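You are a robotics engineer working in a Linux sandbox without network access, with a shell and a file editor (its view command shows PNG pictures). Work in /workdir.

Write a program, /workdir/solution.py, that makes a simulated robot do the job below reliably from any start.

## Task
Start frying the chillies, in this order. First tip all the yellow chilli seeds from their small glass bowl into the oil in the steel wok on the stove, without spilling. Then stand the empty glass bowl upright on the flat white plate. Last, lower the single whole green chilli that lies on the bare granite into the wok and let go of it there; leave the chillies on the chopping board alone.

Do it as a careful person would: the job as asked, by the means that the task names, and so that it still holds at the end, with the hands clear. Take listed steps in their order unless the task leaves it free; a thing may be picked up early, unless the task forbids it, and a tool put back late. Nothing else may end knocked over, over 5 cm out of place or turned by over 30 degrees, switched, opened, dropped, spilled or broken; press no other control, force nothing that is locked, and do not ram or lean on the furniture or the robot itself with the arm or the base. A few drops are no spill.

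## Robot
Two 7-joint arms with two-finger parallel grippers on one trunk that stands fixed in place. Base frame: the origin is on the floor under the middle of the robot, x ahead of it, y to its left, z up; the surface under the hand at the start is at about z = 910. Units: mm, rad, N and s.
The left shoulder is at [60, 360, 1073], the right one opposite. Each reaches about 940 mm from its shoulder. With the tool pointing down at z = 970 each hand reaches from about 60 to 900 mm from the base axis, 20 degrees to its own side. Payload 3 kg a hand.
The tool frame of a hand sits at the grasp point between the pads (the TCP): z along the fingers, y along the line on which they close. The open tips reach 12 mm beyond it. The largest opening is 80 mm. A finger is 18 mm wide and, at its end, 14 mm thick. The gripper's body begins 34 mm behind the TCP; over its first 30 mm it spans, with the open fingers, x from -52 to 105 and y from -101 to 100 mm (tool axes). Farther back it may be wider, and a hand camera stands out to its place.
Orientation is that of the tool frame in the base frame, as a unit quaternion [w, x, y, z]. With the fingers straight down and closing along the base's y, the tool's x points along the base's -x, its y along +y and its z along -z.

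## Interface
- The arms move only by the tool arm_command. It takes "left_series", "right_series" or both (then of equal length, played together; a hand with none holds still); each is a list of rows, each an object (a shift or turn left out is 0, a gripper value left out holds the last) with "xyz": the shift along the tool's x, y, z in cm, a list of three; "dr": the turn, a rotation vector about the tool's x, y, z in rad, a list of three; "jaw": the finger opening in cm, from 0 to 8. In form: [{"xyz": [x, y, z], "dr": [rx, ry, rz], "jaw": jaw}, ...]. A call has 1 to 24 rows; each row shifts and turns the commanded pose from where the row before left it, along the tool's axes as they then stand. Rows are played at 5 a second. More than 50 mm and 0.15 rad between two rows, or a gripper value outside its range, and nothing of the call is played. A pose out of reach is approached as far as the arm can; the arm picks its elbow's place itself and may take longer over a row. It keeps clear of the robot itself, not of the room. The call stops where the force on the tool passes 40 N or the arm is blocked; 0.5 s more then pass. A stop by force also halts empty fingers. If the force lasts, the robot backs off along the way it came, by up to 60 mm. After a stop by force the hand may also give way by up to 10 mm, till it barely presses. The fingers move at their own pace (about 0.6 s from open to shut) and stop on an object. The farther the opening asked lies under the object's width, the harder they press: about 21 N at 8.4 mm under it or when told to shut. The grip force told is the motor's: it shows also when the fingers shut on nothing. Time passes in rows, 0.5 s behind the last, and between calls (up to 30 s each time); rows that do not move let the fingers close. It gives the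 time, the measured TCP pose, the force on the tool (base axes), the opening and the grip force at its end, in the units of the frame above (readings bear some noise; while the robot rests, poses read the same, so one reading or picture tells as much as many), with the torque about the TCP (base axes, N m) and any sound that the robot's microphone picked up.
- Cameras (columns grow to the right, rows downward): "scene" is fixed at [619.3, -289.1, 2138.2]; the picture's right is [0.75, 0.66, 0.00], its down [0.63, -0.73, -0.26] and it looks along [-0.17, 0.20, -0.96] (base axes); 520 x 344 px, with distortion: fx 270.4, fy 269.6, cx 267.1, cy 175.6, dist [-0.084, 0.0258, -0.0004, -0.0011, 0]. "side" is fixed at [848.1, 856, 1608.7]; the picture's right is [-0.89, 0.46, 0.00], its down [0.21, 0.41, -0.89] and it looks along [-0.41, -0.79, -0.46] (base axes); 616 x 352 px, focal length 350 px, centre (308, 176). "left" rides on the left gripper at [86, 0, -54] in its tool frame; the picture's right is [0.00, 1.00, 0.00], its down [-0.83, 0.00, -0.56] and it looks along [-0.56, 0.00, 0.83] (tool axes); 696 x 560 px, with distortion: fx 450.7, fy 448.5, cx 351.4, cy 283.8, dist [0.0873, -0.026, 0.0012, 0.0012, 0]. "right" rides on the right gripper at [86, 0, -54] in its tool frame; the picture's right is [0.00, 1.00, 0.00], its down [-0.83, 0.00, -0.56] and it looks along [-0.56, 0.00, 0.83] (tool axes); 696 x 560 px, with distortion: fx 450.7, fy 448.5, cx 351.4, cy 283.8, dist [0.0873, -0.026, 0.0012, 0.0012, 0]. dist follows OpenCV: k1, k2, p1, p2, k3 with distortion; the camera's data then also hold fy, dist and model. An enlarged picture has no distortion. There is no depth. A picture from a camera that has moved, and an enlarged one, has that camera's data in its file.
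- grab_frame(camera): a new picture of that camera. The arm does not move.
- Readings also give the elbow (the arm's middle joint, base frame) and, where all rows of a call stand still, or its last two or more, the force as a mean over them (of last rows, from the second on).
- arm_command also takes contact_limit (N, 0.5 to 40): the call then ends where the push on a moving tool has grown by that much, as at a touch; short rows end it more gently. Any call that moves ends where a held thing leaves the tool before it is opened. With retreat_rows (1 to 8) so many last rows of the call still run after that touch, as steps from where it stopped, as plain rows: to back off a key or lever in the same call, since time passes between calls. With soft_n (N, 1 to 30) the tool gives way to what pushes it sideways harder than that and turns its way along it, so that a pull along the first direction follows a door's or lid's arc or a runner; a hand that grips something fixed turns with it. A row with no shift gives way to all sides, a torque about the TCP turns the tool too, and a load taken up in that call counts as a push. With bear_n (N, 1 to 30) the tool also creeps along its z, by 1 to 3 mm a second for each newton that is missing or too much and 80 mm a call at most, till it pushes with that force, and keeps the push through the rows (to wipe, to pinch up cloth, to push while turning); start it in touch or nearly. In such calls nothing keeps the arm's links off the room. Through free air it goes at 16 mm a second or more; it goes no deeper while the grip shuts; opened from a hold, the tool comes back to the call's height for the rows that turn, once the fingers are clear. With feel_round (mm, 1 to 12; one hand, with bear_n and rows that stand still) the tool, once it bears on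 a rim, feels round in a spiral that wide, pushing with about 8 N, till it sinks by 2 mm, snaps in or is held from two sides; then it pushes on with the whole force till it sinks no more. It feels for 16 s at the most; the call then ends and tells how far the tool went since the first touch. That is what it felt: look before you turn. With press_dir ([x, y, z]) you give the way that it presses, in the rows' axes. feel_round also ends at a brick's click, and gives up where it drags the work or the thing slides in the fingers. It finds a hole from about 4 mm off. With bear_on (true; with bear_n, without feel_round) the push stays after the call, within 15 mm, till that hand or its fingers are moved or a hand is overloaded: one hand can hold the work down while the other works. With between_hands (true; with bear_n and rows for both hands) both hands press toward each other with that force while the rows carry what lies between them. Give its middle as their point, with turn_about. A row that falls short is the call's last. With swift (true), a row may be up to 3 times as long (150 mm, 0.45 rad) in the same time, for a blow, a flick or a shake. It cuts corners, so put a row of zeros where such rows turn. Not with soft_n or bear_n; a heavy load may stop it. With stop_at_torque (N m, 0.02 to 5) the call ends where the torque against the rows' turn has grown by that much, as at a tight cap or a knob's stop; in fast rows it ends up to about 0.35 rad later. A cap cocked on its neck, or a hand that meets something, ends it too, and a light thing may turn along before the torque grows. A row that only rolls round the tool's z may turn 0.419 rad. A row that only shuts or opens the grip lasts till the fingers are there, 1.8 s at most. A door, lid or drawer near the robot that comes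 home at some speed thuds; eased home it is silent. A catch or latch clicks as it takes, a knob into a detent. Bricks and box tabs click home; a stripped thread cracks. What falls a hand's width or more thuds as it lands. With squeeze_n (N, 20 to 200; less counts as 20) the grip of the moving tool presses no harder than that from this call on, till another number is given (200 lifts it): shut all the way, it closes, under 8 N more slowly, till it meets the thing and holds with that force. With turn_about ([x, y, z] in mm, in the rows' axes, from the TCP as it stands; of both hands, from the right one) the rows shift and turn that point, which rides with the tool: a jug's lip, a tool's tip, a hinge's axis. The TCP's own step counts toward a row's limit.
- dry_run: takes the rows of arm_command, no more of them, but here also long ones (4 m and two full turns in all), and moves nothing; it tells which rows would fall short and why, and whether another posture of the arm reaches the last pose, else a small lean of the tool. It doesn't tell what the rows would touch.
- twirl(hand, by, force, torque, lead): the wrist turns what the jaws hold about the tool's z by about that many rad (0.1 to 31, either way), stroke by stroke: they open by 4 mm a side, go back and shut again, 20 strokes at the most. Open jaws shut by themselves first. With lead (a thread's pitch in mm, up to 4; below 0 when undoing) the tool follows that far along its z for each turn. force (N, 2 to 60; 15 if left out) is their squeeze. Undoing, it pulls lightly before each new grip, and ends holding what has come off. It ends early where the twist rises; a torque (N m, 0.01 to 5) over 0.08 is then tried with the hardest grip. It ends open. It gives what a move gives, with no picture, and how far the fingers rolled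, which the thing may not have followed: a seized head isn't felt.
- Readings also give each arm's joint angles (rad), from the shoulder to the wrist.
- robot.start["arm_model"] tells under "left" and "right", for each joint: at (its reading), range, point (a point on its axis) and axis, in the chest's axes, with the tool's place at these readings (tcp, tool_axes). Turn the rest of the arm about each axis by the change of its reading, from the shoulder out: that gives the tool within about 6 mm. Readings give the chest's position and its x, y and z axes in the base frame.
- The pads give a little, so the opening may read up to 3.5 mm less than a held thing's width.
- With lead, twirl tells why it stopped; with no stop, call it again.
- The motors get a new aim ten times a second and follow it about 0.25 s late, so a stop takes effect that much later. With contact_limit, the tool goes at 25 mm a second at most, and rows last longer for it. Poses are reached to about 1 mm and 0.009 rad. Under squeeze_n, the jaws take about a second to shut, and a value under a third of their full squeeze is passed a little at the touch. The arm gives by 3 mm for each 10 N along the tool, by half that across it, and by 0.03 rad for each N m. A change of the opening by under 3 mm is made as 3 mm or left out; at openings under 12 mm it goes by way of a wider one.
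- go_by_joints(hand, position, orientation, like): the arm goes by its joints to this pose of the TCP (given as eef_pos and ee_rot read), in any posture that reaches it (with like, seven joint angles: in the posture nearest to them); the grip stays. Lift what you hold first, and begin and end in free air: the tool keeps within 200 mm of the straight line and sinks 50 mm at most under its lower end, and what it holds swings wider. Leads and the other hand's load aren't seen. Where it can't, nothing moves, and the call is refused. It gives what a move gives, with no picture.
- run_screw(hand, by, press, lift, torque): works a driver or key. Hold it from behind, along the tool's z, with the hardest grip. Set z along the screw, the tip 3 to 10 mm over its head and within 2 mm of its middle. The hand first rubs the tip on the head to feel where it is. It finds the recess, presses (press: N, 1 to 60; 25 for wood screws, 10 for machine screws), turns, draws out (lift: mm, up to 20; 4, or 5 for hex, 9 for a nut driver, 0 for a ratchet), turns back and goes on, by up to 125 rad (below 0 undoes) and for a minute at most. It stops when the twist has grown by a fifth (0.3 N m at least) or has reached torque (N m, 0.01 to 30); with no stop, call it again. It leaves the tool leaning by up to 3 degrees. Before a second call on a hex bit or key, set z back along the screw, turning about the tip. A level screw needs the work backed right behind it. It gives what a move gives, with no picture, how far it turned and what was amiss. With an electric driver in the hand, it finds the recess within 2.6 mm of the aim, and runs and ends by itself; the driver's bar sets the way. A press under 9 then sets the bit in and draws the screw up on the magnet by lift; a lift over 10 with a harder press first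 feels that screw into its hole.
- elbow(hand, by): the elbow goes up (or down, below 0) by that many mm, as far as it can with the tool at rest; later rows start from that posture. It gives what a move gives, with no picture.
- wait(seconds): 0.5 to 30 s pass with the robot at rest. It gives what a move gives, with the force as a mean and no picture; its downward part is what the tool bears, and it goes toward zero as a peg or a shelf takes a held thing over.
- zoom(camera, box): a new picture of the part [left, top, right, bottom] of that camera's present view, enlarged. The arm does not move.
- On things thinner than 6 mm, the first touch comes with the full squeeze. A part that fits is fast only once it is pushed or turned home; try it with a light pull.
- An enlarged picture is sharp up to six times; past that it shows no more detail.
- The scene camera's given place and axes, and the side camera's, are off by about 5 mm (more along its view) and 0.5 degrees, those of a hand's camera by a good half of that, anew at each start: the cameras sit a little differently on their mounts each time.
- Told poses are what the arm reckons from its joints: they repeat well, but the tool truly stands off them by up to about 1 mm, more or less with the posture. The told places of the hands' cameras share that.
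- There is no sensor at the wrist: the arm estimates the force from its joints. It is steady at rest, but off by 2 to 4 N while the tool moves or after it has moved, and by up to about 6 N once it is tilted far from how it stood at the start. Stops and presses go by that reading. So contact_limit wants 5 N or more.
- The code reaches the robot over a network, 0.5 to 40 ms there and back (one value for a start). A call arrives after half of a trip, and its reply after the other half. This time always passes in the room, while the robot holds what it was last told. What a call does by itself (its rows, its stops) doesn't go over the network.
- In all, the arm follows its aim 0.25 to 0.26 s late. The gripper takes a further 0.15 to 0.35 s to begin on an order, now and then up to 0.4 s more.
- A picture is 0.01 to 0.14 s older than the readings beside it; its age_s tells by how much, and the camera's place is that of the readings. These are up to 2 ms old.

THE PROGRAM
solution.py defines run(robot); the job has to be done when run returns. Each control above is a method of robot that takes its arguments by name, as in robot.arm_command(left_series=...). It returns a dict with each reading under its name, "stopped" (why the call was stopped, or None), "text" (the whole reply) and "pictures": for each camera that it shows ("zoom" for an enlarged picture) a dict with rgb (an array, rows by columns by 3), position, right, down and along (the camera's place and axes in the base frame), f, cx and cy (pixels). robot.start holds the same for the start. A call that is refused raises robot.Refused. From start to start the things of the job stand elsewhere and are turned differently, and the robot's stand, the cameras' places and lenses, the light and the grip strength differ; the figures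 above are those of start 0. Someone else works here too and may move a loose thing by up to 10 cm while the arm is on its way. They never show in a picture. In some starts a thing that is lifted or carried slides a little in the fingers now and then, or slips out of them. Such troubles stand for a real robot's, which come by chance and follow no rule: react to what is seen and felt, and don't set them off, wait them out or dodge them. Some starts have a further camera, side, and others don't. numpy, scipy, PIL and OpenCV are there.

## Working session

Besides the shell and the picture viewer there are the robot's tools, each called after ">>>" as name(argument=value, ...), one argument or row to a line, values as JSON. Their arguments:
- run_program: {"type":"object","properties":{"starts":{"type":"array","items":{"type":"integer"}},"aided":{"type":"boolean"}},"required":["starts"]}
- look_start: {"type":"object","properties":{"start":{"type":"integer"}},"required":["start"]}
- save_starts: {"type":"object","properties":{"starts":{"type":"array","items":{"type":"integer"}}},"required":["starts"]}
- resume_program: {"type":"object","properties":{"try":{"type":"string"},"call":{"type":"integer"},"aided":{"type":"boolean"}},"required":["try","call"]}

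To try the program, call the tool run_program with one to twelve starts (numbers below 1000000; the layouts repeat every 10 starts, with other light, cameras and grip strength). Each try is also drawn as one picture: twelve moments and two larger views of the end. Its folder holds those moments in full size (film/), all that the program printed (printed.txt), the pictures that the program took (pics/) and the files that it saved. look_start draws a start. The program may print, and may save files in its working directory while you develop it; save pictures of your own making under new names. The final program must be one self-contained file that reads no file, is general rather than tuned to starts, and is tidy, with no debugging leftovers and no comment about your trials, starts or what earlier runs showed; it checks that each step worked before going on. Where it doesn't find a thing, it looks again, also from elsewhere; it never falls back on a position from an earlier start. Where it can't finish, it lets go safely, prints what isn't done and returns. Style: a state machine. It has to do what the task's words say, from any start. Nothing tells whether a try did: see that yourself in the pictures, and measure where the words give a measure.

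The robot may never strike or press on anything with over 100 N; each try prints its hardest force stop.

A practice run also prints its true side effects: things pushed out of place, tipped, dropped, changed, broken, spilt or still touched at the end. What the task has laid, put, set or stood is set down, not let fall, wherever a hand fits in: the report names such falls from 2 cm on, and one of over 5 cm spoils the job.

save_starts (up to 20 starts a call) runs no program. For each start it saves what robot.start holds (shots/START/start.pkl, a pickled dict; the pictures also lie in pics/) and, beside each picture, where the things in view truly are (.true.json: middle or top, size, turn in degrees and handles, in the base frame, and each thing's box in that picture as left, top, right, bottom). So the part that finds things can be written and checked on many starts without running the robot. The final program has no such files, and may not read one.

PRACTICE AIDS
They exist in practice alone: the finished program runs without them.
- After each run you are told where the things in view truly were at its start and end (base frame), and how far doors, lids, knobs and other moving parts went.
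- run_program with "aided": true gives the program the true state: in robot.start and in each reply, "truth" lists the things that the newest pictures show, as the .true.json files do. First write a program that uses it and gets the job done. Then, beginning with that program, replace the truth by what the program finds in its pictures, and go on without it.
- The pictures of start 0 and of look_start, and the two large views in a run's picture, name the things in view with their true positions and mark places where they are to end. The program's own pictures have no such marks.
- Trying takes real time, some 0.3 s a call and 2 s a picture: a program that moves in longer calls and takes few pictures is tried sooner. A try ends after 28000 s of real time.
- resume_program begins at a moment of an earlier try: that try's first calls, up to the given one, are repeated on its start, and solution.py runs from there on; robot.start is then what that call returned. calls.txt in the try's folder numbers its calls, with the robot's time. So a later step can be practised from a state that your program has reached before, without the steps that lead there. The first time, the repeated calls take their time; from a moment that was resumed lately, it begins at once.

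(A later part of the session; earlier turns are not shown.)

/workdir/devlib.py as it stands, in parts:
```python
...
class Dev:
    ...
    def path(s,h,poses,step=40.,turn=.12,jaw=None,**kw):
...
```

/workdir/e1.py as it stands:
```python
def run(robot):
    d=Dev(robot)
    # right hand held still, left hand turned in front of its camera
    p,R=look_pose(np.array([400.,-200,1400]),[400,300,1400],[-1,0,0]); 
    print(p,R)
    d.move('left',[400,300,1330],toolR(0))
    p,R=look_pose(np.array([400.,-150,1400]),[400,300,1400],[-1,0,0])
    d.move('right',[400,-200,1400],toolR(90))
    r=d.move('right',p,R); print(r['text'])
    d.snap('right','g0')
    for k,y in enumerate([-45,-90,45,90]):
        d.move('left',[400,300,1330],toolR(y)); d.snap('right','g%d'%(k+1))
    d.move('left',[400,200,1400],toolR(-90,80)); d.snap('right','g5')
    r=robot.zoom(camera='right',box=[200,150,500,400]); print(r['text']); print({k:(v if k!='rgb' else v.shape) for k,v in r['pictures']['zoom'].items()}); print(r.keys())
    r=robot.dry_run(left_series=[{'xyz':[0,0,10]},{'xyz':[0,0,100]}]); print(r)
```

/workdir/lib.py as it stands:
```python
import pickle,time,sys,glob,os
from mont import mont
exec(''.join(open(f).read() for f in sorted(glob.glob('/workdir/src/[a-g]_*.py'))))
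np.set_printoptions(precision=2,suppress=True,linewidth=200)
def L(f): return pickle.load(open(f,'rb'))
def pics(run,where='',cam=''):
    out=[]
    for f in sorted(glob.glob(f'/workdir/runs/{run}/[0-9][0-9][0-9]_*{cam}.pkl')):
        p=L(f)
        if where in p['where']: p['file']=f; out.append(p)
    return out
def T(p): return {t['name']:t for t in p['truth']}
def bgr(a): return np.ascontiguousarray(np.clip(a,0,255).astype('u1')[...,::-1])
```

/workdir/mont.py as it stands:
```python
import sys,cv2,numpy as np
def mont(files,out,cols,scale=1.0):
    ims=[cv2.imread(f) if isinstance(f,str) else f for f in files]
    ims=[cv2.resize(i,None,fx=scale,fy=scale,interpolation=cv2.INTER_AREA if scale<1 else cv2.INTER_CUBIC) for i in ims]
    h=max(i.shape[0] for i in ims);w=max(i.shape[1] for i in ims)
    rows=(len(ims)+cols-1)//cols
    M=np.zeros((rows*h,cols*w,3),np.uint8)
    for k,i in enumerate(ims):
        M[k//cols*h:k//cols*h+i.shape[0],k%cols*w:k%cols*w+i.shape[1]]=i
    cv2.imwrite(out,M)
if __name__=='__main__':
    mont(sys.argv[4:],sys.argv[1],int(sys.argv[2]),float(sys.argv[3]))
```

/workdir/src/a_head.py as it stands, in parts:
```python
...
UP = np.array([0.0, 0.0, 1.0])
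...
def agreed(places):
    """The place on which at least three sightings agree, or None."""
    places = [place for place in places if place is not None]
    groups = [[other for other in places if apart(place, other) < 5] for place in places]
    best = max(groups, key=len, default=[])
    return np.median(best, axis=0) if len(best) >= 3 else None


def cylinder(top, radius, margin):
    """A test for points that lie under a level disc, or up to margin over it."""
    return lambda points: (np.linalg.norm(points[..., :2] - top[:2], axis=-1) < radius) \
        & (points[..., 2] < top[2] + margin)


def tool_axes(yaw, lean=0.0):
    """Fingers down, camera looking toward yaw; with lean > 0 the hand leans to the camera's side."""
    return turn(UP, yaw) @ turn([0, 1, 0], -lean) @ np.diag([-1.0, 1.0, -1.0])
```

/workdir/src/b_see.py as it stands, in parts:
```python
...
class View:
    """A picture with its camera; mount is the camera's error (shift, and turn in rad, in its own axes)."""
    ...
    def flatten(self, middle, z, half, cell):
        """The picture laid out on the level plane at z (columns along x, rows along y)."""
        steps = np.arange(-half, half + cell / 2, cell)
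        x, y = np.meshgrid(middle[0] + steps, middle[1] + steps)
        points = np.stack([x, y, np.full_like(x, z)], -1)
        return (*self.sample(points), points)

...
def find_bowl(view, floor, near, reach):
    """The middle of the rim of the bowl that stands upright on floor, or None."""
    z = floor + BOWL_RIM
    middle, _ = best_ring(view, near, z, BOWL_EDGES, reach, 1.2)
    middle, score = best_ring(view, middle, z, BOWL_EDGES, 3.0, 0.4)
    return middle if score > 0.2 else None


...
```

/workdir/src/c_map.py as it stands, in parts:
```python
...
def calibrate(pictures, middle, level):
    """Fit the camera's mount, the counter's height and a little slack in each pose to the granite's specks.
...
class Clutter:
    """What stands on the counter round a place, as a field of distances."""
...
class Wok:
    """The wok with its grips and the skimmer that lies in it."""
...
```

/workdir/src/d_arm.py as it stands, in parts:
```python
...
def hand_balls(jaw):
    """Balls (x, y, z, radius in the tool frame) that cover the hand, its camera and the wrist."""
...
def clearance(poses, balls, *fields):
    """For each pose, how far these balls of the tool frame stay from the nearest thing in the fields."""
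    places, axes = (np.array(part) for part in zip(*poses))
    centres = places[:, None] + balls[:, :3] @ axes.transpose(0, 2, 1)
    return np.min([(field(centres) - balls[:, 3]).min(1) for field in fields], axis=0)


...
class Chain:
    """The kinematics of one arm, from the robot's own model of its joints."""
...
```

>>> run_program(
  starts=[1,2,3,4,5,6,7,8,9],
  aided=true,
)

```text
start 1: the program ran to its end; ended at 188 s after 106 calls; force stops 0; side effects: none; picture: runs/007_start1/film.png
truly, at the start (base frame, mm): chilli seed bowl middle [742.0, 58.0, 929.0], turned 90.0 degrees; steel kadai middle [622.0, -210.0, 1076.0], turned -89.0 degrees; serving plate middle [475.0, 362.0, 920.0], turned -158.0 degrees; chilli middle [409.0, 152.0, 920.0], turned 103.0 degrees; steel skimmer middle [558.0, -265.0, 1103.0], turned -142.0 degrees; pan support middle [622.0, -210.0, 1012.0], turned -43.0 degrees; igniter button middle [490.0, -157.0, 951.0], slid to -0.0 (shut 0.0, open 6.0); front left burner knob middle [472.0, -222.0, 954.0], turned to 0.0 degrees (shut 0.0, open 170.0)
truly, at the end (base frame, mm): chilli seed bowl middle [471.0, 362.0, 935.0], turned -121.0 degrees; steel kadai middle [622.0, -210.0, 1076.0], turned -89.0 degrees; serving plate middle [475.0, 362.0, 920.0], turned -158.0 degrees; chilli middle [664.0, -196.0, 1040.0], turned -33.0 degrees; steel skimmer middle [557.0, -266.0, 1103.0], turned -143.0 degrees; igniter button middle [490.0, -157.0, 951.0], slid to -0.0 (shut 0.0, open 6.0); pan support middle [622.0, -210.0, 1012.0], turned -43.0 degrees; front left burner knob middle [472.0, -222.0, 954.0], turned to 0.0 degrees (shut 0.0, open 170.0); back left burner knob middle [472.0, -355.0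, 954.0], turned to 0.0 degrees (shut 0.0, open 170.0)
truly, parts that move: igniter button slides from 0 (shut) to 6 (open) mm: -0 at the start, -0 to -0 on the way, -0 at the end; front left burner knob turns from 0 (shut) to 170 (open) degrees: 0 at the start, 0 to 0 on the way, 0 at the end; back left burner knob turns from 0 (shut) to 170 (open) degrees: 0 at the start, 0 to 0 on the way, 0 at the end; back right burner knob turns from 0 (shut) to 170 (open) degrees: 0 at the start, 0 to 0 on the way, 0 at the end; top drawer unit drawer slides from 0 (shut) to 475 (open) mm: 0 at the start, 0 to 0 on the way, 0 at the end; second drawer unit drawer slides from 0 (shut) to 475 (open) mm: 0 at the start, 0 to 0 on the way, 0 at the end
[ 623. -210. 1114.] (np.float64(218.0), np.float64(91.0))

start 2: the program ran to its end; ended at 173 s after 93 calls; force stops 0; side effects: none; picture: runs/007_start2/film.png
truly, at the start (base frame, mm): chilli seed bowl middle [678.0, 162.0, 929.0], turned 43.0 degrees; steel kadai middle [672.0, -210.0, 1076.0], turned -89.0 degrees; serving plate middle [449.0, 485.0, 920.0], turned -22.0 degrees; chilli middle [365.0, 266.0, 920.0], turned -72.0 degrees; steel skimmer middle [608.0, -265.0, 1103.0], turned -142.0 degrees
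truly, at the end (base frame, mm): chilli seed bowl middle [451.0, 486.0, 935.0], turned 48.0 degrees; steel kadai middle [672.0, -210.0, 1076.0], turned -89.0 degrees; serving plate middle [449.0, 485.0, 920.0], turned -22.0 degrees; chilli middle [365.0, 266.0, 920.0], turned -72.0 degrees; top drawer unit drawer middle [562.0, 285.0, 779.0], slid to 0.0 (shut 0.0, open 475.0); second drawer unit drawer middle [562.0, 285.0, 635.0], slid to 0.0 (shut 0.0, open 475.0); fried fish piece middle [752.0, 353.0, 927.0], turned 112.0 degrees; fried fish piece middle [741.0, 395.0, 928.0], turned -179.0 degrees; steel skimmer middle [608.0, -265.0, 1103.0], turned -142.0 degrees; fried fish piece middle [784.0, 312.0, 925.0], turned -19.0 degrees; fried fish piece middle [787.0, 359.0, 925.0], turned -83.0 degrees; sauce bowl middle [665.0, 585.0, 944.0], turned -90.0 degrees; fried fish piece middle [785.0, 404.0, 927.0], turned 15.0 degrees; steel plate middle [795.0, 375.0, 920.0], turned -90.0 degrees
truly, parts that move: front left burner knob turns from 0 (shut) to 170 (open) degrees: 0 at the start, 0 to 0 on the way, 0 at the end; igniter button slides from 0 (shut) to 6 (open) mm: -0 at the start, -0 to -0 on the way, -0 at the end; top drawer unit drawer slides from 0 (shut) to 475 (open) mm: 0 at the start, 0 to 0 on the way, 0 at the end; back left burner knob turns from 0 (shut) to 170 (open) degrees: 0 at the start, 0 to 0 on the way, 0 at the end; back right burner knob turns from 0 (shut) to 170 (open) degrees: 0 at the start, 0 to 0 on the way, 0 at the end; second drawer unit drawer slides from 0 (shut) to 475 (open) mm: 0 at the start, 0 to 0 on the way, 0 at the end
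[ 666. -208. 1114.] (np.float64(219.0), np.float64(91.0))
aceback (most recent call last):
  File "solution.py", line 1142, in run
    try: _run(spy)
         ~~~~^^^^^
  File "solution.py", line 1111, in run
    Job(robot).run()
    ~~~~~~~~~~~~~~^^
  File "solution.py", line 888, in run
    state = getattr(self, state.name.lower())()
  File "solution.py", line 1078, in take_chilli
    arm.go(grasp, contact_limit=TOUCH)
    ~~~~~~^^^^^^^^^^^^^^^^^^^^^^^^^^^^
  File "solution.py", line 827, in go
    self.move(through([self.pose, *corners], step), **options)
    ~~~~~~~~~^^^^^^^^^^^^^^^^^^^^^^^^^^^^^^^^^^^^^^^^^^^^^^^^^
  File "solution.py", line 824, in move
    raise Trouble(stopped or "the arm fell short")
<run_path>.Trouble: the arm fell short

start 3: the program ran to its end; ended at 50 s after 35 calls; force stops 0; side effects: none; picture: runs/007_start3/film.png
truly, at the start (base frame, mm): chilli seed bowl middle [801.0, 54.0, 929.0], turned -63.0 degrees; steel kadai middle [622.0, -210.0, 1076.0], turned -89.0 degrees; serving plate middle [366.0, 382.0, 920.0], turned -2.0 degrees; chilli middle [402.0, 198.0, 920.0], turned 63.0 degrees
truly, at the end (base frame, mm): chilli seed bowl middle [801.0, 54.0, 929.0], turned -63.0 degrees; steel kadai middle [622.0, -210.0, 1076.0], turned -89.0 degrees; serving plate middle [366.0, 382.0, 920.0], turned -2.0 degrees; chilli middle [402.0, 198.0, 920.0], turned 63.0 degrees; steel skimmer middle [558.0, -265.0, 1103.0], turned -142.0 degrees; large burner head middle [622.0, -210.0, 1008.0], turned -15.0 degrees; pan support middle [622.0, -210.0, 1012.0], turned -43.0 degrees; igniter button middle [490.0, -157.0, 951.0], slid to -0.0 (shut 0.0, open 6.0); medium burner head middle [879.0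, -197.0, 1008.0], turned -90.0 degrees; pan support middle [879.0, -197.0, 1012.0], turned -40.0 degrees; salt pot lid middle [775.0, 165.0, 984.0], turned -90.0 degrees; front left burner knob middle [472.0, -222.0, 954.0], turned to 0.0 degrees (shut 0.0, open 170.0); salt pot middle [775.0, 165.0, 941.0], turned -82.0 degrees; tea strainer middle [1001.0, 54.0, 1433.0], turned 180.0 degrees; gas stove middle [755.0, -361.0, 958.0], turned -90.0 degrees; slotted spoon middle [990.0, 166.0, 1367.0], turned 173.0 degrees
truly, parts that move: front left burner knob turns from 0 (shut) to 170 (open) degrees: 0 at the start, 0 to 0 on the way, 0 at the end; igniter button slides from 0 (shut) to 6 (open) mm: -0 at the start, -0 to -0 on the way, -0 at the end
[ 622. -213. 1114.] (np.float64(219.0), np.float64(90.0))
Traceback (most recent call last):
  File "solution.py", line 1142, in run
    try: _run(spy)
         ~~~~^^^^^
  File "solution.py", line 1111, in run
    Job(robot).run()
    ~~~~~~~~~~~~~~^^
  File "solution.py", line 888, in run
    state = getattr(self, state.name.lower())()
  File "solution.py", line 985, in take_bowl
    raise Trouble("there is no clear way to the bowl")
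<run_path>.Trouble: there is no clear way to the bowl

start 4: the program ran to its end; ended at 195 s after 108 calls; force stops 0; side effects: none; picture: runs/007_start4/film.png
truly, at the start (base frame, mm): chilli seed bowl middle [518.0, 190.0, 929.0], turned 104.0 degrees; steel kadai middle [622.0, -210.0, 1076.0], turned -89.0 degrees; serving plate middle [349.0, 431.0, 920.0], turned 93.0 degrees; chilli middle [345.0, 62.0, 920.0], turned -7.0 degrees; steel skimmer middle [558.0, -265.0, 1103.0], turned -142.0 degrees
truly, at the end (base frame, mm): chilli seed bowl middle [349.0, 431.0, 935.0], turned 14.0 degrees; steel kadai middle [622.0, -210.0, 1076.0], turned -89.0 degrees; serving plate middle [349.0, 431.0, 920.0], turned 93.0 degrees; chilli middle [668.0, -220.0, 1041.0], turned -49.0 degrees; steel skimmer middle [558.0, -266.0, 1103.0], turned -143.0 degrees; igniter button middle [490.0, -157.0, 951.0], slid to -0.0 (shut 0.0, open 6.0); pan support middle [622.0, -210.0, 1012.0], turned -43.0 degrees; front left burner knob middle [472.0, -222.0, 954.0], turned to 0.0 degrees (shut 0.0, open 170.0); back left burner knob middle [472.0, -355.0, 954.0], turned to 0.0 degrees (shut 0.0, open 170.0)
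truly, parts that move: front left burner knob turns from 0 (shut) to 170 (open) degrees: 0 at the start, 0 to 0 on the way, 0 at the end; igniter button slides from 0 (shut) to 6 (open) mm: -0 at the start, -0 to -0 on the way, -0 at the end; top drawer unit drawer slides from 0 (shut) to 475 (open) mm: 0 at the start, 0 to 0 on the way, 0 at the end; second drawer unit drawer slides from 0 (shut) to 475 (open) mm: 0 at the start, 0 to 0 on the way, 0 at the end; back left burner knob turns from 0 (shut) to 170 (open) degrees: 0 at the start, 0 to 0 on the way, 0 at the end; back right burner knob turns from 0 (shut) to 170 (open) degrees: 0 at the start, 0 to 0 on the way, 0 at the end
[ 623. -203. 1114.] (np.float64(220.0), np.float64(90.0))

start 5: the program ran to its end; ended at 195 s after 108 calls; force stops 0; side effects: none; picture: runs/007_start5/film.png
truly, at the start (base frame, mm): chilli seed bowl middle [529.0, 128.0, 929.0], turned -65.0 degrees; steel kadai middle [622.0, -160.0, 1076.0], turned -89.0 degrees; serving plate middle [372.0, 390.0, 920.0], turned 76.0 degrees; chilli middle [303.0, 148.0, 920.0], turned 112.0 degrees; steel skimmer middle [558.0, -215.0, 1103.0], turned -142.0 degrees; large burner head middle [622.0, -160.0, 1008.0], turned -15.0 degrees; pan support middle [622.0, -160.0, 1012.0], turned -43.0 degrees; front left burner knob middle [472.0, -172.0, 954.0], turned to 0.0 degrees (shut 0.0, open 170.0); back left burner knob middle [472.0, -305.0, 954.0], turned to 0.0 degrees (shut 0.0, open 170.0); igniter button middle [490.0, -107.0, 951.0], slid to -0.0 (shut 0.0, open 6.0)
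truly, at the end (base frame, mm): chilli seed bowl middle [373.0, 393.0, 935.0], turned 85.0 degrees; steel kadai middle [622.0, -160.0, 1076.0], turned -89.0 degrees; serving plate middle [372.0, 390.0, 920.0], turned 76.0 degrees; chilli middle [666.0, -169.0, 1042.0], turned -51.0 degrees; steel skimmer middle [558.0, -216.0, 1103.0], turned -143.0 degrees; igniter button middle [490.0, -107.0, 951.0], slid to -0.0 (shut 0.0, open 6.0); large burner head middle [622.0, -160.0, 1008.0], turned -15.0 degrees; pan support middle [622.0, -160.0, 1012.0], turned -43.0 degrees; front left burner knob middle [472.0, -172.0, 954.0], turned to 0.0 degrees (shut 0.0, open 170.0); back left burner knob middle [472.0, -305.0, 954.0], turned to 0.0 degrees (shut 0.0, open 170.0)
truly, parts that move: front left burner knob turns from 0 (shut) to 170 (open) degrees: 0 at the start, 0 to 0 on the way, 0 at the end; back left burner knob turns from 0 (shut) to 170 (open) degrees: 0 at the start, 0 to 0 on the way, 0 at the end; igniter button slides from 0 (shut) to 6 (open) mm: -0 at the start, -0 to -0 on the way, -0 at the end; top drawer unit drawer slides from 0 (shut) to 475 (open) mm: 0 at the start, 0 to 0 on the way, 0 at the end; back right burner knob turns from 0 (shut) to 170 (open) degrees: 0 at the start, 0 to 0 on the way, 0 at the end; second drawer unit drawer slides from 0 (shut) to 475 (open) mm: 0 at the start, 0 to 0 on the way, 0 at the end
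[ 622. -156. 1114.] (np.float64(220.0), np.float64(91.0))

start 6: the program ran to its end; ended at 50 s after 35 calls; force stops 0; side effects: none; picture: runs/007_start6/film.png
truly, at the start (base frame, mm): chilli seed bowl middle [678.0, 77.0, 929.0], turned 14.0 degrees; steel kadai middle [622.0, -160.0, 1076.0], turned -89.0 degrees; serving plate middle [472.0, 420.0, 920.0], turned -180.0 degrees; chilli middle [396.0, 164.0, 920.0], turned 172.0 degrees
truly, at the end (base frame, mm): chilli seed bowl middle [678.0, 77.0, 929.0], turned 14.0 degrees; steel kadai middle [622.0, -160.0, 1076.0], turned -89.0 degrees; serving plate middle [472.0, 420.0, 920.0], turned -180.0 degrees; chilli middle [396.0, 164.0, 920.0], turned 172.0 degrees; steel skimmer middle [558.0, -215.0, 1103.0], turned -142.0 degrees; pan support middle [622.0, -160.0, 1012.0], turned -43.0 degrees; igniter button middle [490.0, -107.0, 951.0], slid to -0.0 (shut 0.0, open 6.0); front left burner knob middle [472.0, -172.0, 954.0], turned to 0.0 degrees (shut 0.0, open 170.0); back left burner knob middle [472.0, -305.0, 954.0], turned to 0.0 degrees (shut 0.0, open 170.0); medium burner head middle [879.0, -147.0, 1008.0], turned -90.0 degrees; pan support middle [879.0, -147.0, 1012.0], turned -40.0 degrees; gas stove middle [755.0, -311.0, 958.0], turned -90.0 degrees; salt pot lid middle [775.0, 215.0, 984.0], turned -90.0 degrees
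truly, parts that move: front left burner knob turns from 0 (shut) to 170 (open) degrees: 0 at the start, 0 to 0 on the way, 0 at the end; igniter button slides from 0 (shut) to 6 (open) mm: -0 at the start, -0 to -0 on the way, -0 at the end; back left burner knob turns from 0 (shut) to 170 (open) degrees: 0 at the start, 0 to 0 on the way, 0 at the end
[ 622. -162. 1114.] (np.float64(219.0), np.float64(91.0))
Traceback (most recent call last):
  File "solution.py", line 1142, in run
    try: _run(spy)
         ~~~~^^^^^
  File "solution.py", line 1111, in run
    Job(robot).run()
    ~~~~~~~~~~~~~~^^
  File "solution.py", line 888, in run
    state = getattr(self, state.name.lower())()
  File "solution.py", line 985, in take_bowl
    raise Trouble("there is no clear way to the bowl")
<run_path>.Trouble: there is no clear way to the bowl

start 7: the program ran to its end; ended at 80 s after 44 calls; force stops 0; side effects: none; picture: runs/007_start7/film.png
truly, at the start (base frame, mm): chilli seed bowl middle [629.0, 88.0, 929.0], turned -49.0 degrees; steel kadai middle [622.0, -210.0, 1076.0], turned -89.0 degrees; serving plate middle [378.0, 446.0, 920.0], turned 103.0 degrees; chilli middle [290.0, 158.0, 920.0], turned 75.0 degrees; steel skimmer middle [558.0, -265.0, 1103.0], turned -142.0 degrees; pan support middle [622.0, -210.0, 1012.0], turned -43.0 degrees; igniter button middle [490.0, -157.0, 951.0], slid to -0.0 (shut 0.0, open 6.0); front left burner knob middle [472.0, -222.0, 954.0], turned to 0.0 degrees (shut 0.0, open 170.0)
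truly, at the end (base frame, mm): chilli seed bowl middle [632.0, 86.0, 929.0], turned -45.0 degrees; steel kadai middle [622.0, -210.0, 1076.0], turned -89.0 degrees; serving plate middle [378.0, 446.0, 920.0], turned 103.0 degrees; chilli middle [290.0, 158.0, 920.0], turned 75.0 degrees; salt pot lid middle [775.0, 165.0, 984.0], turned -90.0 degrees; salt pot middle [775.0, 165.0, 941.0], turned -82.0 degrees; fried fish piece middle [734.0, 312.0, 925.0], turned -19.0 degrees; fried fish piece middle [702.0, 353.0, 927.0], turned 112.0 degrees; igniter button middle [490.0, -157.0, 951.0], slid to -0.0 (shut 0.0, open 6.0); fried fish piece middle [793.0, 327.0, 927.0], turned 50.0 degrees; fried fish piece middle [737.0, 359.0, 925.0], turned -83.0 degrees; pan support middle [622.0, -210.0, 1012.0], turned -43.0 degrees; top drawer unit drawer middle [512.0, 285.0, 779.0], slid to 0.0 (shut 0.0, open 475.0); steel plate middle [745.0, 375.0, 920.0], turned -90.0 degrees; fried fish piece middle [691.0, 395.0, 928.0], turned -179.0 degrees; fried fish piece middle [775.0, 367.0, 924.0], turned -88.0 degrees
truly, parts that move: igniter button slides from 0 (shut) to 6 (open) mm: -0 at the start, -0 to -0 on the way, -0 at the end; front left burner knob turns from 0 (shut) to 170 (open) degrees: 0 at the start, 0 to 0 on the way, 0 at the end; back left burner knob turns from 0 (shut) to 170 (open) degrees: 0 at the start, 0 to 0 on the way, 0 at the end; top drawer unit drawer slides from 0 (shut) to 475 (open) mm: 0 at the start, 0 to 0 on the way, 0 at the end
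[ 621. -207. 1114.] (np.float64(219.0), np.float64(91.0))
42, in run
    try: _run(spy)
         ~~~~^^^^^
  File "solution.py", line 1111, in run
    Job(robot).run()
    ~~~~~~~~~~~~~~^^
  File "solution.py", line 888, in run
    state = getattr(self, state.name.lower())()
  File "solution.py", line 1001, in take_bowl
    arm.go(hover, step=12.0)
    ~~~~~~^^^^^^^^^^^^^^^^^^
  File "solution.py", line 827, in go
    self.move(through([self.pose, *corners], step), **options)
    ~~~~~~~~~^^^^^^^^^^^^^^^^^^^^^^^^^^^^^^^^^^^^^^^^^^^^^^^^^
  File "solution.py", line 824, in move
    raise Trouble(stopped or "the arm fell short")
<run_path>.Trouble: stopped in row 4 (left hand): the held thing left the tool; the commanded pose is now the measured one

start 8: the program ran to its end; ended at 195 s after 107 calls; force stops 0; side effects: none; picture: runs/007_start8/film.png
truly, at the start (base frame, mm): chilli seed bowl middle [626.0, 64.0, 929.0], turned -139.0 degrees; steel kadai middle [672.0, -160.0, 1076.0], turned -89.0 degrees; serving plate middle [494.0, 396.0, 920.0], turned -139.0 degrees; chilli middle [486.0, 137.0, 920.0], turned 139.0 degrees; steel skimmer middle [608.0, -215.0, 1103.0], turned -142.0 degrees
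truly, at the end (base frame, mm): chilli seed bowl middle [492.0, 396.0, 935.0], turned -59.0 degrees; steel kadai middle [672.0, -160.0, 1076.0], turned -89.0 degrees; serving plate middle [494.0, 396.0, 920.0], turned -139.0 degrees; chilli middle [717.0, -147.0, 1041.0], turned -25.0 degrees; steel skimmer middle [607.0, -215.0, 1103.0], turned -142.0 degrees; igniter button middle [540.0, -107.0, 951.0], slid to -0.0 (shut 0.0, open 6.0); front left burner knob middle [522.0, -172.0, 954.0], turned to 0.0 degrees (shut 0.0, open 170.0); large burner head middle [672.0, -160.0, 1008.0], turned -15.0 degrees; pan support middle [672.0, -160.0, 1012.0], turned -43.0 degrees; back left burner knob middle [522.0, -305.0, 954.0], turned to 0.0 degrees (shut 0.0, open 170.0)
truly, parts that move: front left burner knob turns from 0 (shut) to 170 (open) degrees: 0 at the start, 0 to 0 on the way, 0 at the end; igniter button slides from 0 (shut) to 6 (open) mm: -0 at the start, -0 to -0 on the way, -0 at the end; back left burner knob turns from 0 (shut) to 170 (open) degrees: 0 at the start, 0 to 0 on the way, 0 at the end; top drawer unit drawer slides from 0 (shut) to 475 (open) mm: 0 at the start, 0 to 0 on the way, 0 at the end; back right burner knob turns from 0 (shut) to 170 (open) degrees: 0 at the start, 0 to 0 on the way, 0 at the end; second drawer unit drawer slides from 0 (shut) to 475 (open) mm: 0 at the start, 0 to 0 on the way, 0 at the end
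[ 673. -158. 1114.] (np.float64(220.0), np.float64(89.0))

start 9: the program ran to its end; ended at 51 s after 35 calls; force stops 0; side effects: none; picture: runs/007_start9/film.png
truly, at the start (base frame, mm): chilli seed bowl middle [693.0, 56.0, 929.0], turned 167.0 degrees; steel kadai middle [622.0, -160.0, 1076.0], turned -89.0 degrees; serving plate middle [428.0, 372.0, 920.0], turned 125.0 degrees; chilli middle [492.0, 136.0, 920.0], turned -88.0 degrees; steel skimmer middle [558.0, -215.0, 1103.0], turned -142.0 degrees; large burner head middle [622.0, -160.0, 1008.0], turned -15.0 degrees; pan support middle [622.0, -160.0, 1012.0], turned -43.0 degrees; front left burner knob middle [472.0, -172.0, 954.0], turned to 0.0 degrees (shut 0.0, open 170.0)
truly, at the end (base frame, mm): chilli seed bowl middle [693.0, 56.0, 929.0], turned 167.0 degrees; steel kadai middle [622.0, -160.0, 1076.0], turned -89.0 degrees; serving plate middle [428.0, 372.0, 920.0], turned 125.0 degrees; chilli middle [492.0, 136.0, 920.0], turned -88.0 degrees; steel skimmer middle [558.0, -215.0, 1103.0], turned -142.0 degrees; large burner head middle [622.0, -160.0, 1008.0], turned -15.0 degrees; pan support middle [622.0, -160.0, 1012.0], turned -43.0 degrees; igniter button middle [490.0, -107.0, 951.0], slid to -0.0 (shut 0.0, open 6.0); front left burner knob middle [472.0, -172.0, 954.0], turned to 0.0 degrees (shut 0.0, open 170.0); back left burner knob middle [472.0, -305.0, 954.0], turned to 0.0 degrees (shut 0.0, open 170.0); medium burner head middle [879.0, -147.0, 1008.0], turned -90.0 degrees; pan support middle [879.0, -147.0, 1012.0], turned -40.0 degrees; gas stove middle [755.0, -311.0, 958.0], turned -90.0 degrees; salt pot lid middle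 [775.0, 215.0, 984.0], turned -90.0 degrees
truly, parts that move: front left burner knob turns from 0 (shut) to 170 (open) degrees: 0 at the start, 0 to 0 on the way, 0 at the end; igniter button slides from 0 (shut) to 6 (open) mm: -0 at the start, -0 to -0 on the way, -0 at the end; back left burner knob turns from 0 (shut) to 170 (open) degrees: 0 at the start, 0 to 0 on the way, 0 at the end
[ 621. -162. 1114.] (np.float64(219.0), np.float64(91.0))
Traceback (most recent call last):
  File "solution.py", line 1142, in run
    try: _run(spy)
         ~~~~^^^^^
  File "solution.py", line 1111, in run
    Job(robot).run()
    ~~~~~~~~~~~~~~^^
  File "solution.py", line 888, in run
    state = getattr(self, state.name.lower())()
  File "solution.py", line 985, in take_bowl
    raise Trouble("there is no clear way to the bowl")
<run_path>.Trouble: there is no clear way to the bowl
```

```bash
cd /workdir && sh_(){ sed "s/left_series/L/; s/steel //g; s/, ('kadai.*//; s/; the commanded.*//" | cut -c1-260; }; grep -v "^ " runs/007_start2/log.txt | tail -9 | sh_; echo; grep -v "^ " runs/007_start7/log.txt | tail -12 | sh_; grep -h STOP runs/007*/log.txt | sh_; python3 - <<'E'
from lib import *
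ims=[bgr(p['rgb']) for p in pics('007_start7','take_bowl')]+[bgr(p['rgb']) for p in pics('007_start8','take_bowl')[:3]]
mont(ims,'v/a.png',3,0.6)
E
```

```text
87 t=160.4 take_chilli/set_jaw {'L': 1} p=[256.6, 116.8, 1229.5] F=[-0.3, -1.1, -1.0] w=52.0/0.1 q=[0.57, -0.81, 0.63, 2.44, -0.55, 1.57, -1.54]  
88 t=165.3 take_chilli/move {'L': 18} p=[367.0, 263.8, 1239.5] F=[-0.2, 1.7, -1.4] w=49.0/0.1 q=[1.39, -1.29, -0.64, 2.4, -0.54, 1.56, -3.45]  
89 t=167.2 take_chilli/go/move {'L': 7} p=[366.2, 264.5, 1052.8] F=[0.4, 2.0, -0.1] w=49.0/0.1 q=[1.24, -1.46, -1.01, 2.83, -0.89, 1.3, -3.46]  
90 take_chilli/look PIC left [('chilli seed ', [451.0, 486.0, 935.0], 48.0, 0)
91 t=171.0 take_chilli/go/move {'L': 3, 'contact_limit': 6.0} p=[366.8, 264.2, 971.3] F=[1.0, 0.3, 0.7] w=49.0/0.0 q=[1.18, -1.4, -1.27, 2.93, -1.13, 1.13, -3.46]  
92 take_chilli/look PIC left [('chilli seed ', [451.0, 486.0, 935.0], 48.0, 0)
93 t=173.4 take_chilli/go/move {'L': 2, 'contact_limit': 6.0} p=[365.5, 264.1, 938.5] F=[1.0, 1.2, 1.2] w=49.0/0.0 q=[1.08, -1.04, -1.26, 2.98, -1.01, 0.77, -3.6]  left hand out of reach, approached as far as the arm can: row 2 (row 2: the arm would meet the r
Traceback (most recent call last):
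<run_path>.Trouble: the arm fell short

35 find_bowl/survey/look_from/look PIC left [('chilli seed ', [629.0, 88.0, 929.0], -49.0, 0)
36 t=69.4 take_bowl/move {'L': 15} p=[546.7, 127.2, 1239.2] F=[-1.5, -0.1, -1.7] w=80.1/0.2 q=[0.63, -0.03, -0.3, 1.69, 0.34, 1.56, -1.79]  
37 t=71.3 take_bowl/go/move {'L': 7} p=[628.5, 89.4, 1066.2] F=[-1.4, 1.3, -0.2] w=80.1/0.0 q=[0.58, 0.3, -0.26, 1.7, 0.44, 1.26, -1.93]  
38 t=75.0 take_bowl/go/move {'L': 3, 'contact_limit': 6.0} p=[629.2, 88.0, 986.8] F=[-1.6, 1.8, -0.6] w=80.1/0.1 q=[0.57, 0.38, -0.23, 1.79, 0.48, 1.1, -2.0]  
39 take_bowl/look PIC left [('chilli seed ', [629.0, 88.0, 929.0], -49.0, 0)
40 t=77.5 take_bowl/go/move {'L': 3, 'contact_limit': 6.0} p=[628.8, 88.4, 940.8] F=[-1.1, 1.1, -1.3] w=80.1/0.1 q=[0.59, 0.44, -0.26, 1.82, 0.54, 1.02, -2.05]  
41 take_bowl/look PIC left [('chilli seed ', [629.0, 88.0, 929.0], -49.0, 0)
42 t=79.2 take_bowl/set_jaw {'L': 1, 'squeeze_n': 25.0} p=[628.7, 88.4, 941.0] F=[-1.0, 1.1, -1.4] w=71.4/24.1 q=[0.59, 0.44, -0.26, 1.82, 0.54, 1.02, -2.05]  
43 take_bowl/look PIC left [('chilli seed ', [629.0, 88.0, 929.0], -49.0, 0)
44 t=80.4 take_bowl/go/move {'L': 4} p=[629.0, 88.8, 986.8] F=[-2.2, 1.5, -2.9] w=61.2/0.0 q=[0.59, 0.37, -0.26, 1.8, 0.49, 1.09, -2.0] STOP stopped in row 4 (left hand): the held thing left the tool
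Traceback (most recent call last):
<run_path>.Trouble: stopped in row 4 (left hand): the held thing left the tool
65 t=117.9 stand_bowl {'L': 6, 'contact_limit': 6.0} p=[474.6, 362.2, 946.2] F=[-0.7, 1.1, 0.3] w=70.6/26.0 q=[0.07, -0.26, -0.09, 2.82, -0.08, 0.33, 0.06] STOP stopped in row 6 (left hand): the force on the tool changed by as much as was asked
68 t=130.4 stand_bowl {'L': 6, 'contact_limit': 6.0} p=[448.7, 486.8, 948.4] F=[-0.5, 0.0, 1.0] w=70.9/19.4 q=[-0.07, -0.3, -0.27, 2.88, 0.16, 0.23, -0.49] STOP stopped in row 6 (left hand): the force on the tool changed by as much as was asked
67 t=128.1 stand_bowl {'L': 6, 'contact_limit': 6.0} p=[350.0, 430.7, 948.1] F=[0.1, -1.4, 2.1] w=70.6/22.9 q=[0.32, -0.7, -0.84, 2.92, -0.22, 0.87, -1.77] STOP stopped in row 6 (left hand): the force on the tool changed by as much as was asked
101 t=188.9 lower_chilli {'L': 10, 'contact_limit': 6.0} p=[663.7, -231.3, 1055.6] F=[0.3, -0.2, 1.3] w=12.6/21.4 q=[0.82, 1.0, -0.12, 0.65, 0.1, 1.2, -3.18] STOP stopped in row 10 (left hand): the force on the tool changed by as much as was asked
67 t=124.3 stand_bowl {'L': 6, 'contact_limit': 6.0} p=[373.1, 390.8, 947.8] F=[1.8, -1.1, -0.2] w=71.1/21.3 q=[-0.46, -0.6, 0.59, 2.96, -0.06, 0.72, 1.66] STOP stopped in row 6 (left hand): the force on the tool changed by as much as was asked
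101 t=189.6 lower_chilli {'L': 10, 'contact_limit': 6.0} p=[656.7, -185.0, 1054.8] F=[4.3, -0.4, 0.1] w=12.9/23.3 q=[0.77, 0.78, -0.06, 1.0, 0.09, 1.12, -3.23] STOP stopped in row 10 (left hand): the force on the tool changed by as much as was asked
44 t=80.4 take_bowl/go/move {'L': 4} p=[629.0, 88.8, 986.8] F=[-2.2, 1.5, -2.9] w=61.2/0.0 q=[0.59, 0.37, -0.26, 1.8, 0.49, 1.09, -2.0] STOP stopped in row 4 (left hand): the held thing left the tool
66 t=126.0 stand_bowl {'L': 6, 'contact_limit': 6.0} p=[493.4, 394.3, 946.6] F=[-1.7, 2.4, 1.6] w=71.2/21.4 q=[-0.04, -0.21, -0.04, 2.81, 0.11, 0.2, -0.17] STOP stopped in row 6 (left hand): the force on the tool changed by as much as was asked
100 t=188.7 lower_chilli {'L': 10, 'contact_limit': 6.0} p=[719.6, -157.8, 1055.8] F=[-1.6, -0.1, 1.8] w=12.1/22.1 q=[0.58, 1.01, 0.3, 0.65, -0.44, 1.25, -2.61] STOP stopped in row 10 (left hand): the force on the tool changed by as much as was asked
```

View /workdir/v/a.png

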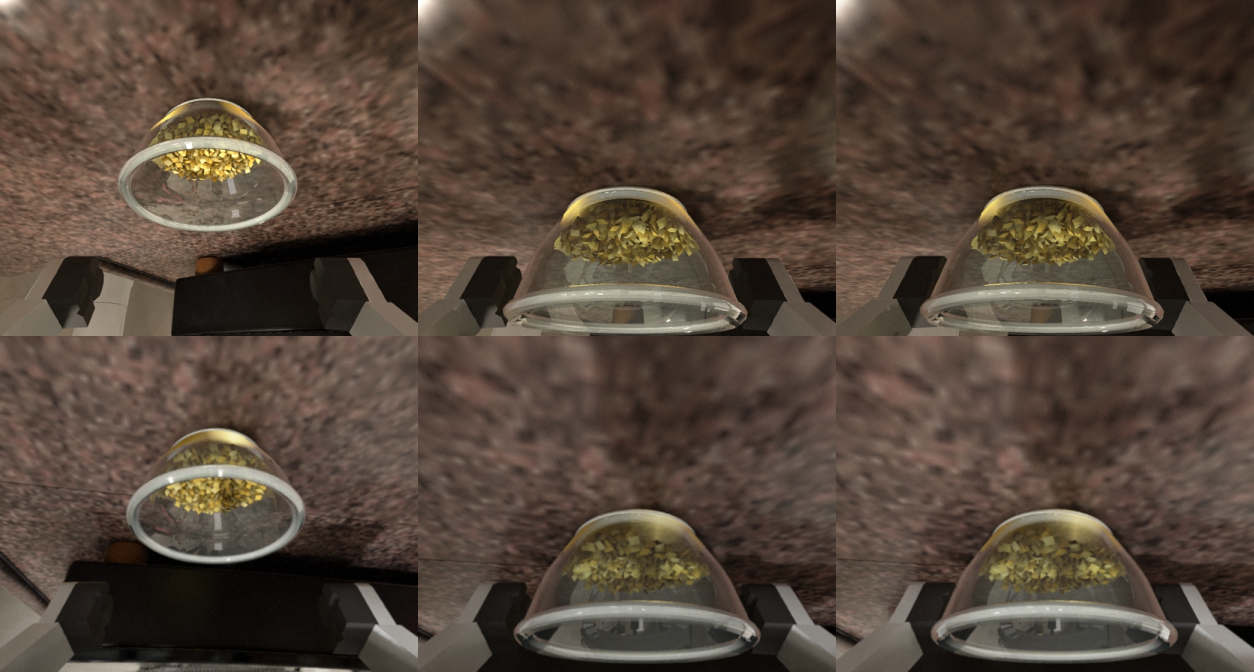

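```bash
cd /workdir && cat >> lib.py <<'E'
def site(run):
    f=f'/workdir/v/site_{run}.pkl'
    P=pics(run,'find_bowl/survey')[:6]; t=T(P[0]); b=np.array(t['chilli seed bowl']['centre'])
    if not os.path.exists(f):
        V,m,z=calibrate(P,b,910.); bowl=agreed([find_bowl(v,z,b,40.) for v in V])
        pickle.dump((Clutter(V,bowl,z,cylinder(bowl,52,21)).__dict__,bowl,z,m),open(f,'wb'))
    d,bowl,z,m=L(f); C=Clutter.__new__(Clutter); C.__dict__=d
    w=[T(p)['steel kadai']['centre'] for p in pics(run,'find_wok') if 'steel kadai' in T(p)][0]
    r=P[-1]['read']; pose=(np.array(r['left_eef_pos']),Rotation.from_quat(np.roll(r['left_ee_rot'],-1)).as_matrix())
    return C,bowl,z,Wok(np.array(w),z,219.,91.),np.array(r['left_joint angles']),pose
CH=Chain(L('/workdir/shots/0/start.pkl'),'left')
E
python3 - <<'E'
from lib import *
ims=[]
for n in (3,6,9):
    C,bowl,z,wok,q,pose=site(f'007_start{n}'); B=hand_balls(80)
    print(n,bowl,z)
    for lean in (0,10,20,30):
        for nm,f in (('C',C.distance),('W',wok.distance)):
            print(lean,nm,' '.join('%3d'%min(c,99) for c in clearance([(bowl-5*UP,tool_axes(y,lean)) for y in range(-180,180,15)],B,f)))
    H=(C.solid*(np.arange(C.solid.shape[2])*5+8)).max(2).T
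    ims.append(cv2.resize(cv2.applyColorMap(np.clip(H,0,255).astype('u1'),cv2.COLORMAP_TURBO),None,fx=3.5,fy=3.5,interpolation=0))
    p=pics(f'007_start{n}','find_bowl/survey')[3]; c,s,_=View(p).flatten(bowl,z+50,300,600/423); ims.append(bgr(c))
mont(ims[::2]+ims[1::2],'v/a.png',3)
print('     ',' '.join('%3d'%y for y in range(-180,180,15)))
E
```

```text
3 [800.8   53.8  945.72] 909.2186743204232
0 C  -7  -7  -7  -2  16   4 -10 -15  -9   5  10  -7  -7  -7  -7  -2  10   1   0   1  12  19  10  -7
0 W  78  96  96  96  96  91  73  57  53  61  65  68  78  82  65  55  53  60  67  58  55  60  66  68
10 C  -6  -8  -8  -7   9  -7 -15 -19 -15  -1   3  -7  -8  -8  -6   4   0 -12 -14 -10   0  16   9  -2
10 W  83  99  99  99  99  99  85  69  55  53  63  61  66  62  57  45  43  51  53  53  61  62  66  71
20 C  -6 -10 -10 -10   0 -12 -21 -21 -21  -5  -2  -9 -10 -10  -5  11  -3 -13 -15 -13  -2  12   4   1
20 W  89  99  99  99  99  99  99  80  64  53  55  55  38  26  22  29  36  45  46  56  55  61  67  74
30 C  -6 -12 -14 -14  -8 -16 -21 -21 -21 -11  -7 -14 -14 -14  -2   5  -1  -8 -18 -15  -4   3   0   1
30 W  94  99  99  99  99  99  99  94  75  60  54  50  21  -3 -15   0  14  22  41  49  49  60  67  77
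6 [678.2   76.4  944.97] 908.4664076901511
0 C -22 -22 -22 -22 -22 -22 -22 -22 -22 -22 -22 -22 -22 -22 -22 -22 -22 -22 -22 -22 -22 -22 -22 -22
0 W -10  -7  -7  -7  -7  -7  -7  -7  -7  -7  -9 -10 -10  -7  -7  -7 -16 -23 -18  -7  -7  -7  -9  -9
10 C -18 -15  -7   0  -1   9   9   7   4  -7 -14 -20 -24 -28 -25 -26 -28 -35 -36 -36 -36 -31 -24 -18
10 W  -8   3  13  16  18  20  20  19  16   7  -5 -10 -14 -15 -23 -30 -35 -39 -39 -32 -23 -16 -14 -10
20 C -20 -12  -4  -7 -11   8  29  27  12  -4 -12 -16 -20 -30 -37 -46 -45 -46 -40 -40 -35 -21 -22 -22
20 W  -4   9  29  38  41  42  42  41  34  12  -2  -9 -17 -23 -39 -46 -46 -46 -42 -28 -14 -20 -18 -10
30 C -16  -9   0  -8 -10   8  35  18   9   1 -10 -18 -24 -45 -46 -44 -43 -46 -46 -45 -37 -27 -25 -20
30 W  -1  14  35  60  63  65  65  63  41  18   1  -9 -18 -34 -46 -46 -46 -48 -43 -30 -24 -28 -19 -10
9 [692.8   57.2  946.88] 910.3756710020352
0 C -34 -34 -34 -34 -34 -34 -34 -34 -34 -34 -34 -34 -34 -34 -34 -34 -34 -34 -34 -34 -34 -34 -34 -34
0 W -23 -19 -19 -19 -19 -19 -19 -19 -19 -19 -25 -26 -23 -19 -19 -21 -35 -38 -30 -19 -19 -19 -25 -24
10 C -20 -18 -18  -9   0   0   0   0  -6 -17 -21 -28 -33 -36 -35 -34 -35 -38 -38 -36 -31 -26 -22 -22
10 W -20  -4   7   8   7   6   4   1  -2 -12 -23 -26 -29 -35 -43 -46 -44 -48 -39 -20 -15 -27 -28 -24
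20 C -21 -20 -20  -7  -2   3   9   7  -4 -12 -20 -20 -27 -41 -45 -43 -43 -43 -37 -42 -36 -28 -25 -20
20 W -16   1  22  31  31  29  27  23  13  -7 -20 -24 -33 -42 -46 -46 -50 -54 -44 -23 -28 -33 -29 -24
30 C -21 -21 -14  -3  -2   3  20  18   2  -8 -21 -21 -46 -45 -46 -46 -46 -46 -46 -45 -46 -32 -26 -21
30 W -12   6  29  50  53  52  49  44  20  -1 -18 -24 -35 -46 -46 -46 -53 -57 -51 -38 -39 -36 -29 -23
      -180 -165 -150 -135 -120 -105 -90 -75 -60 -45 -30 -15   0  15  30  45  60  75  90 105 120 135 150 165
```

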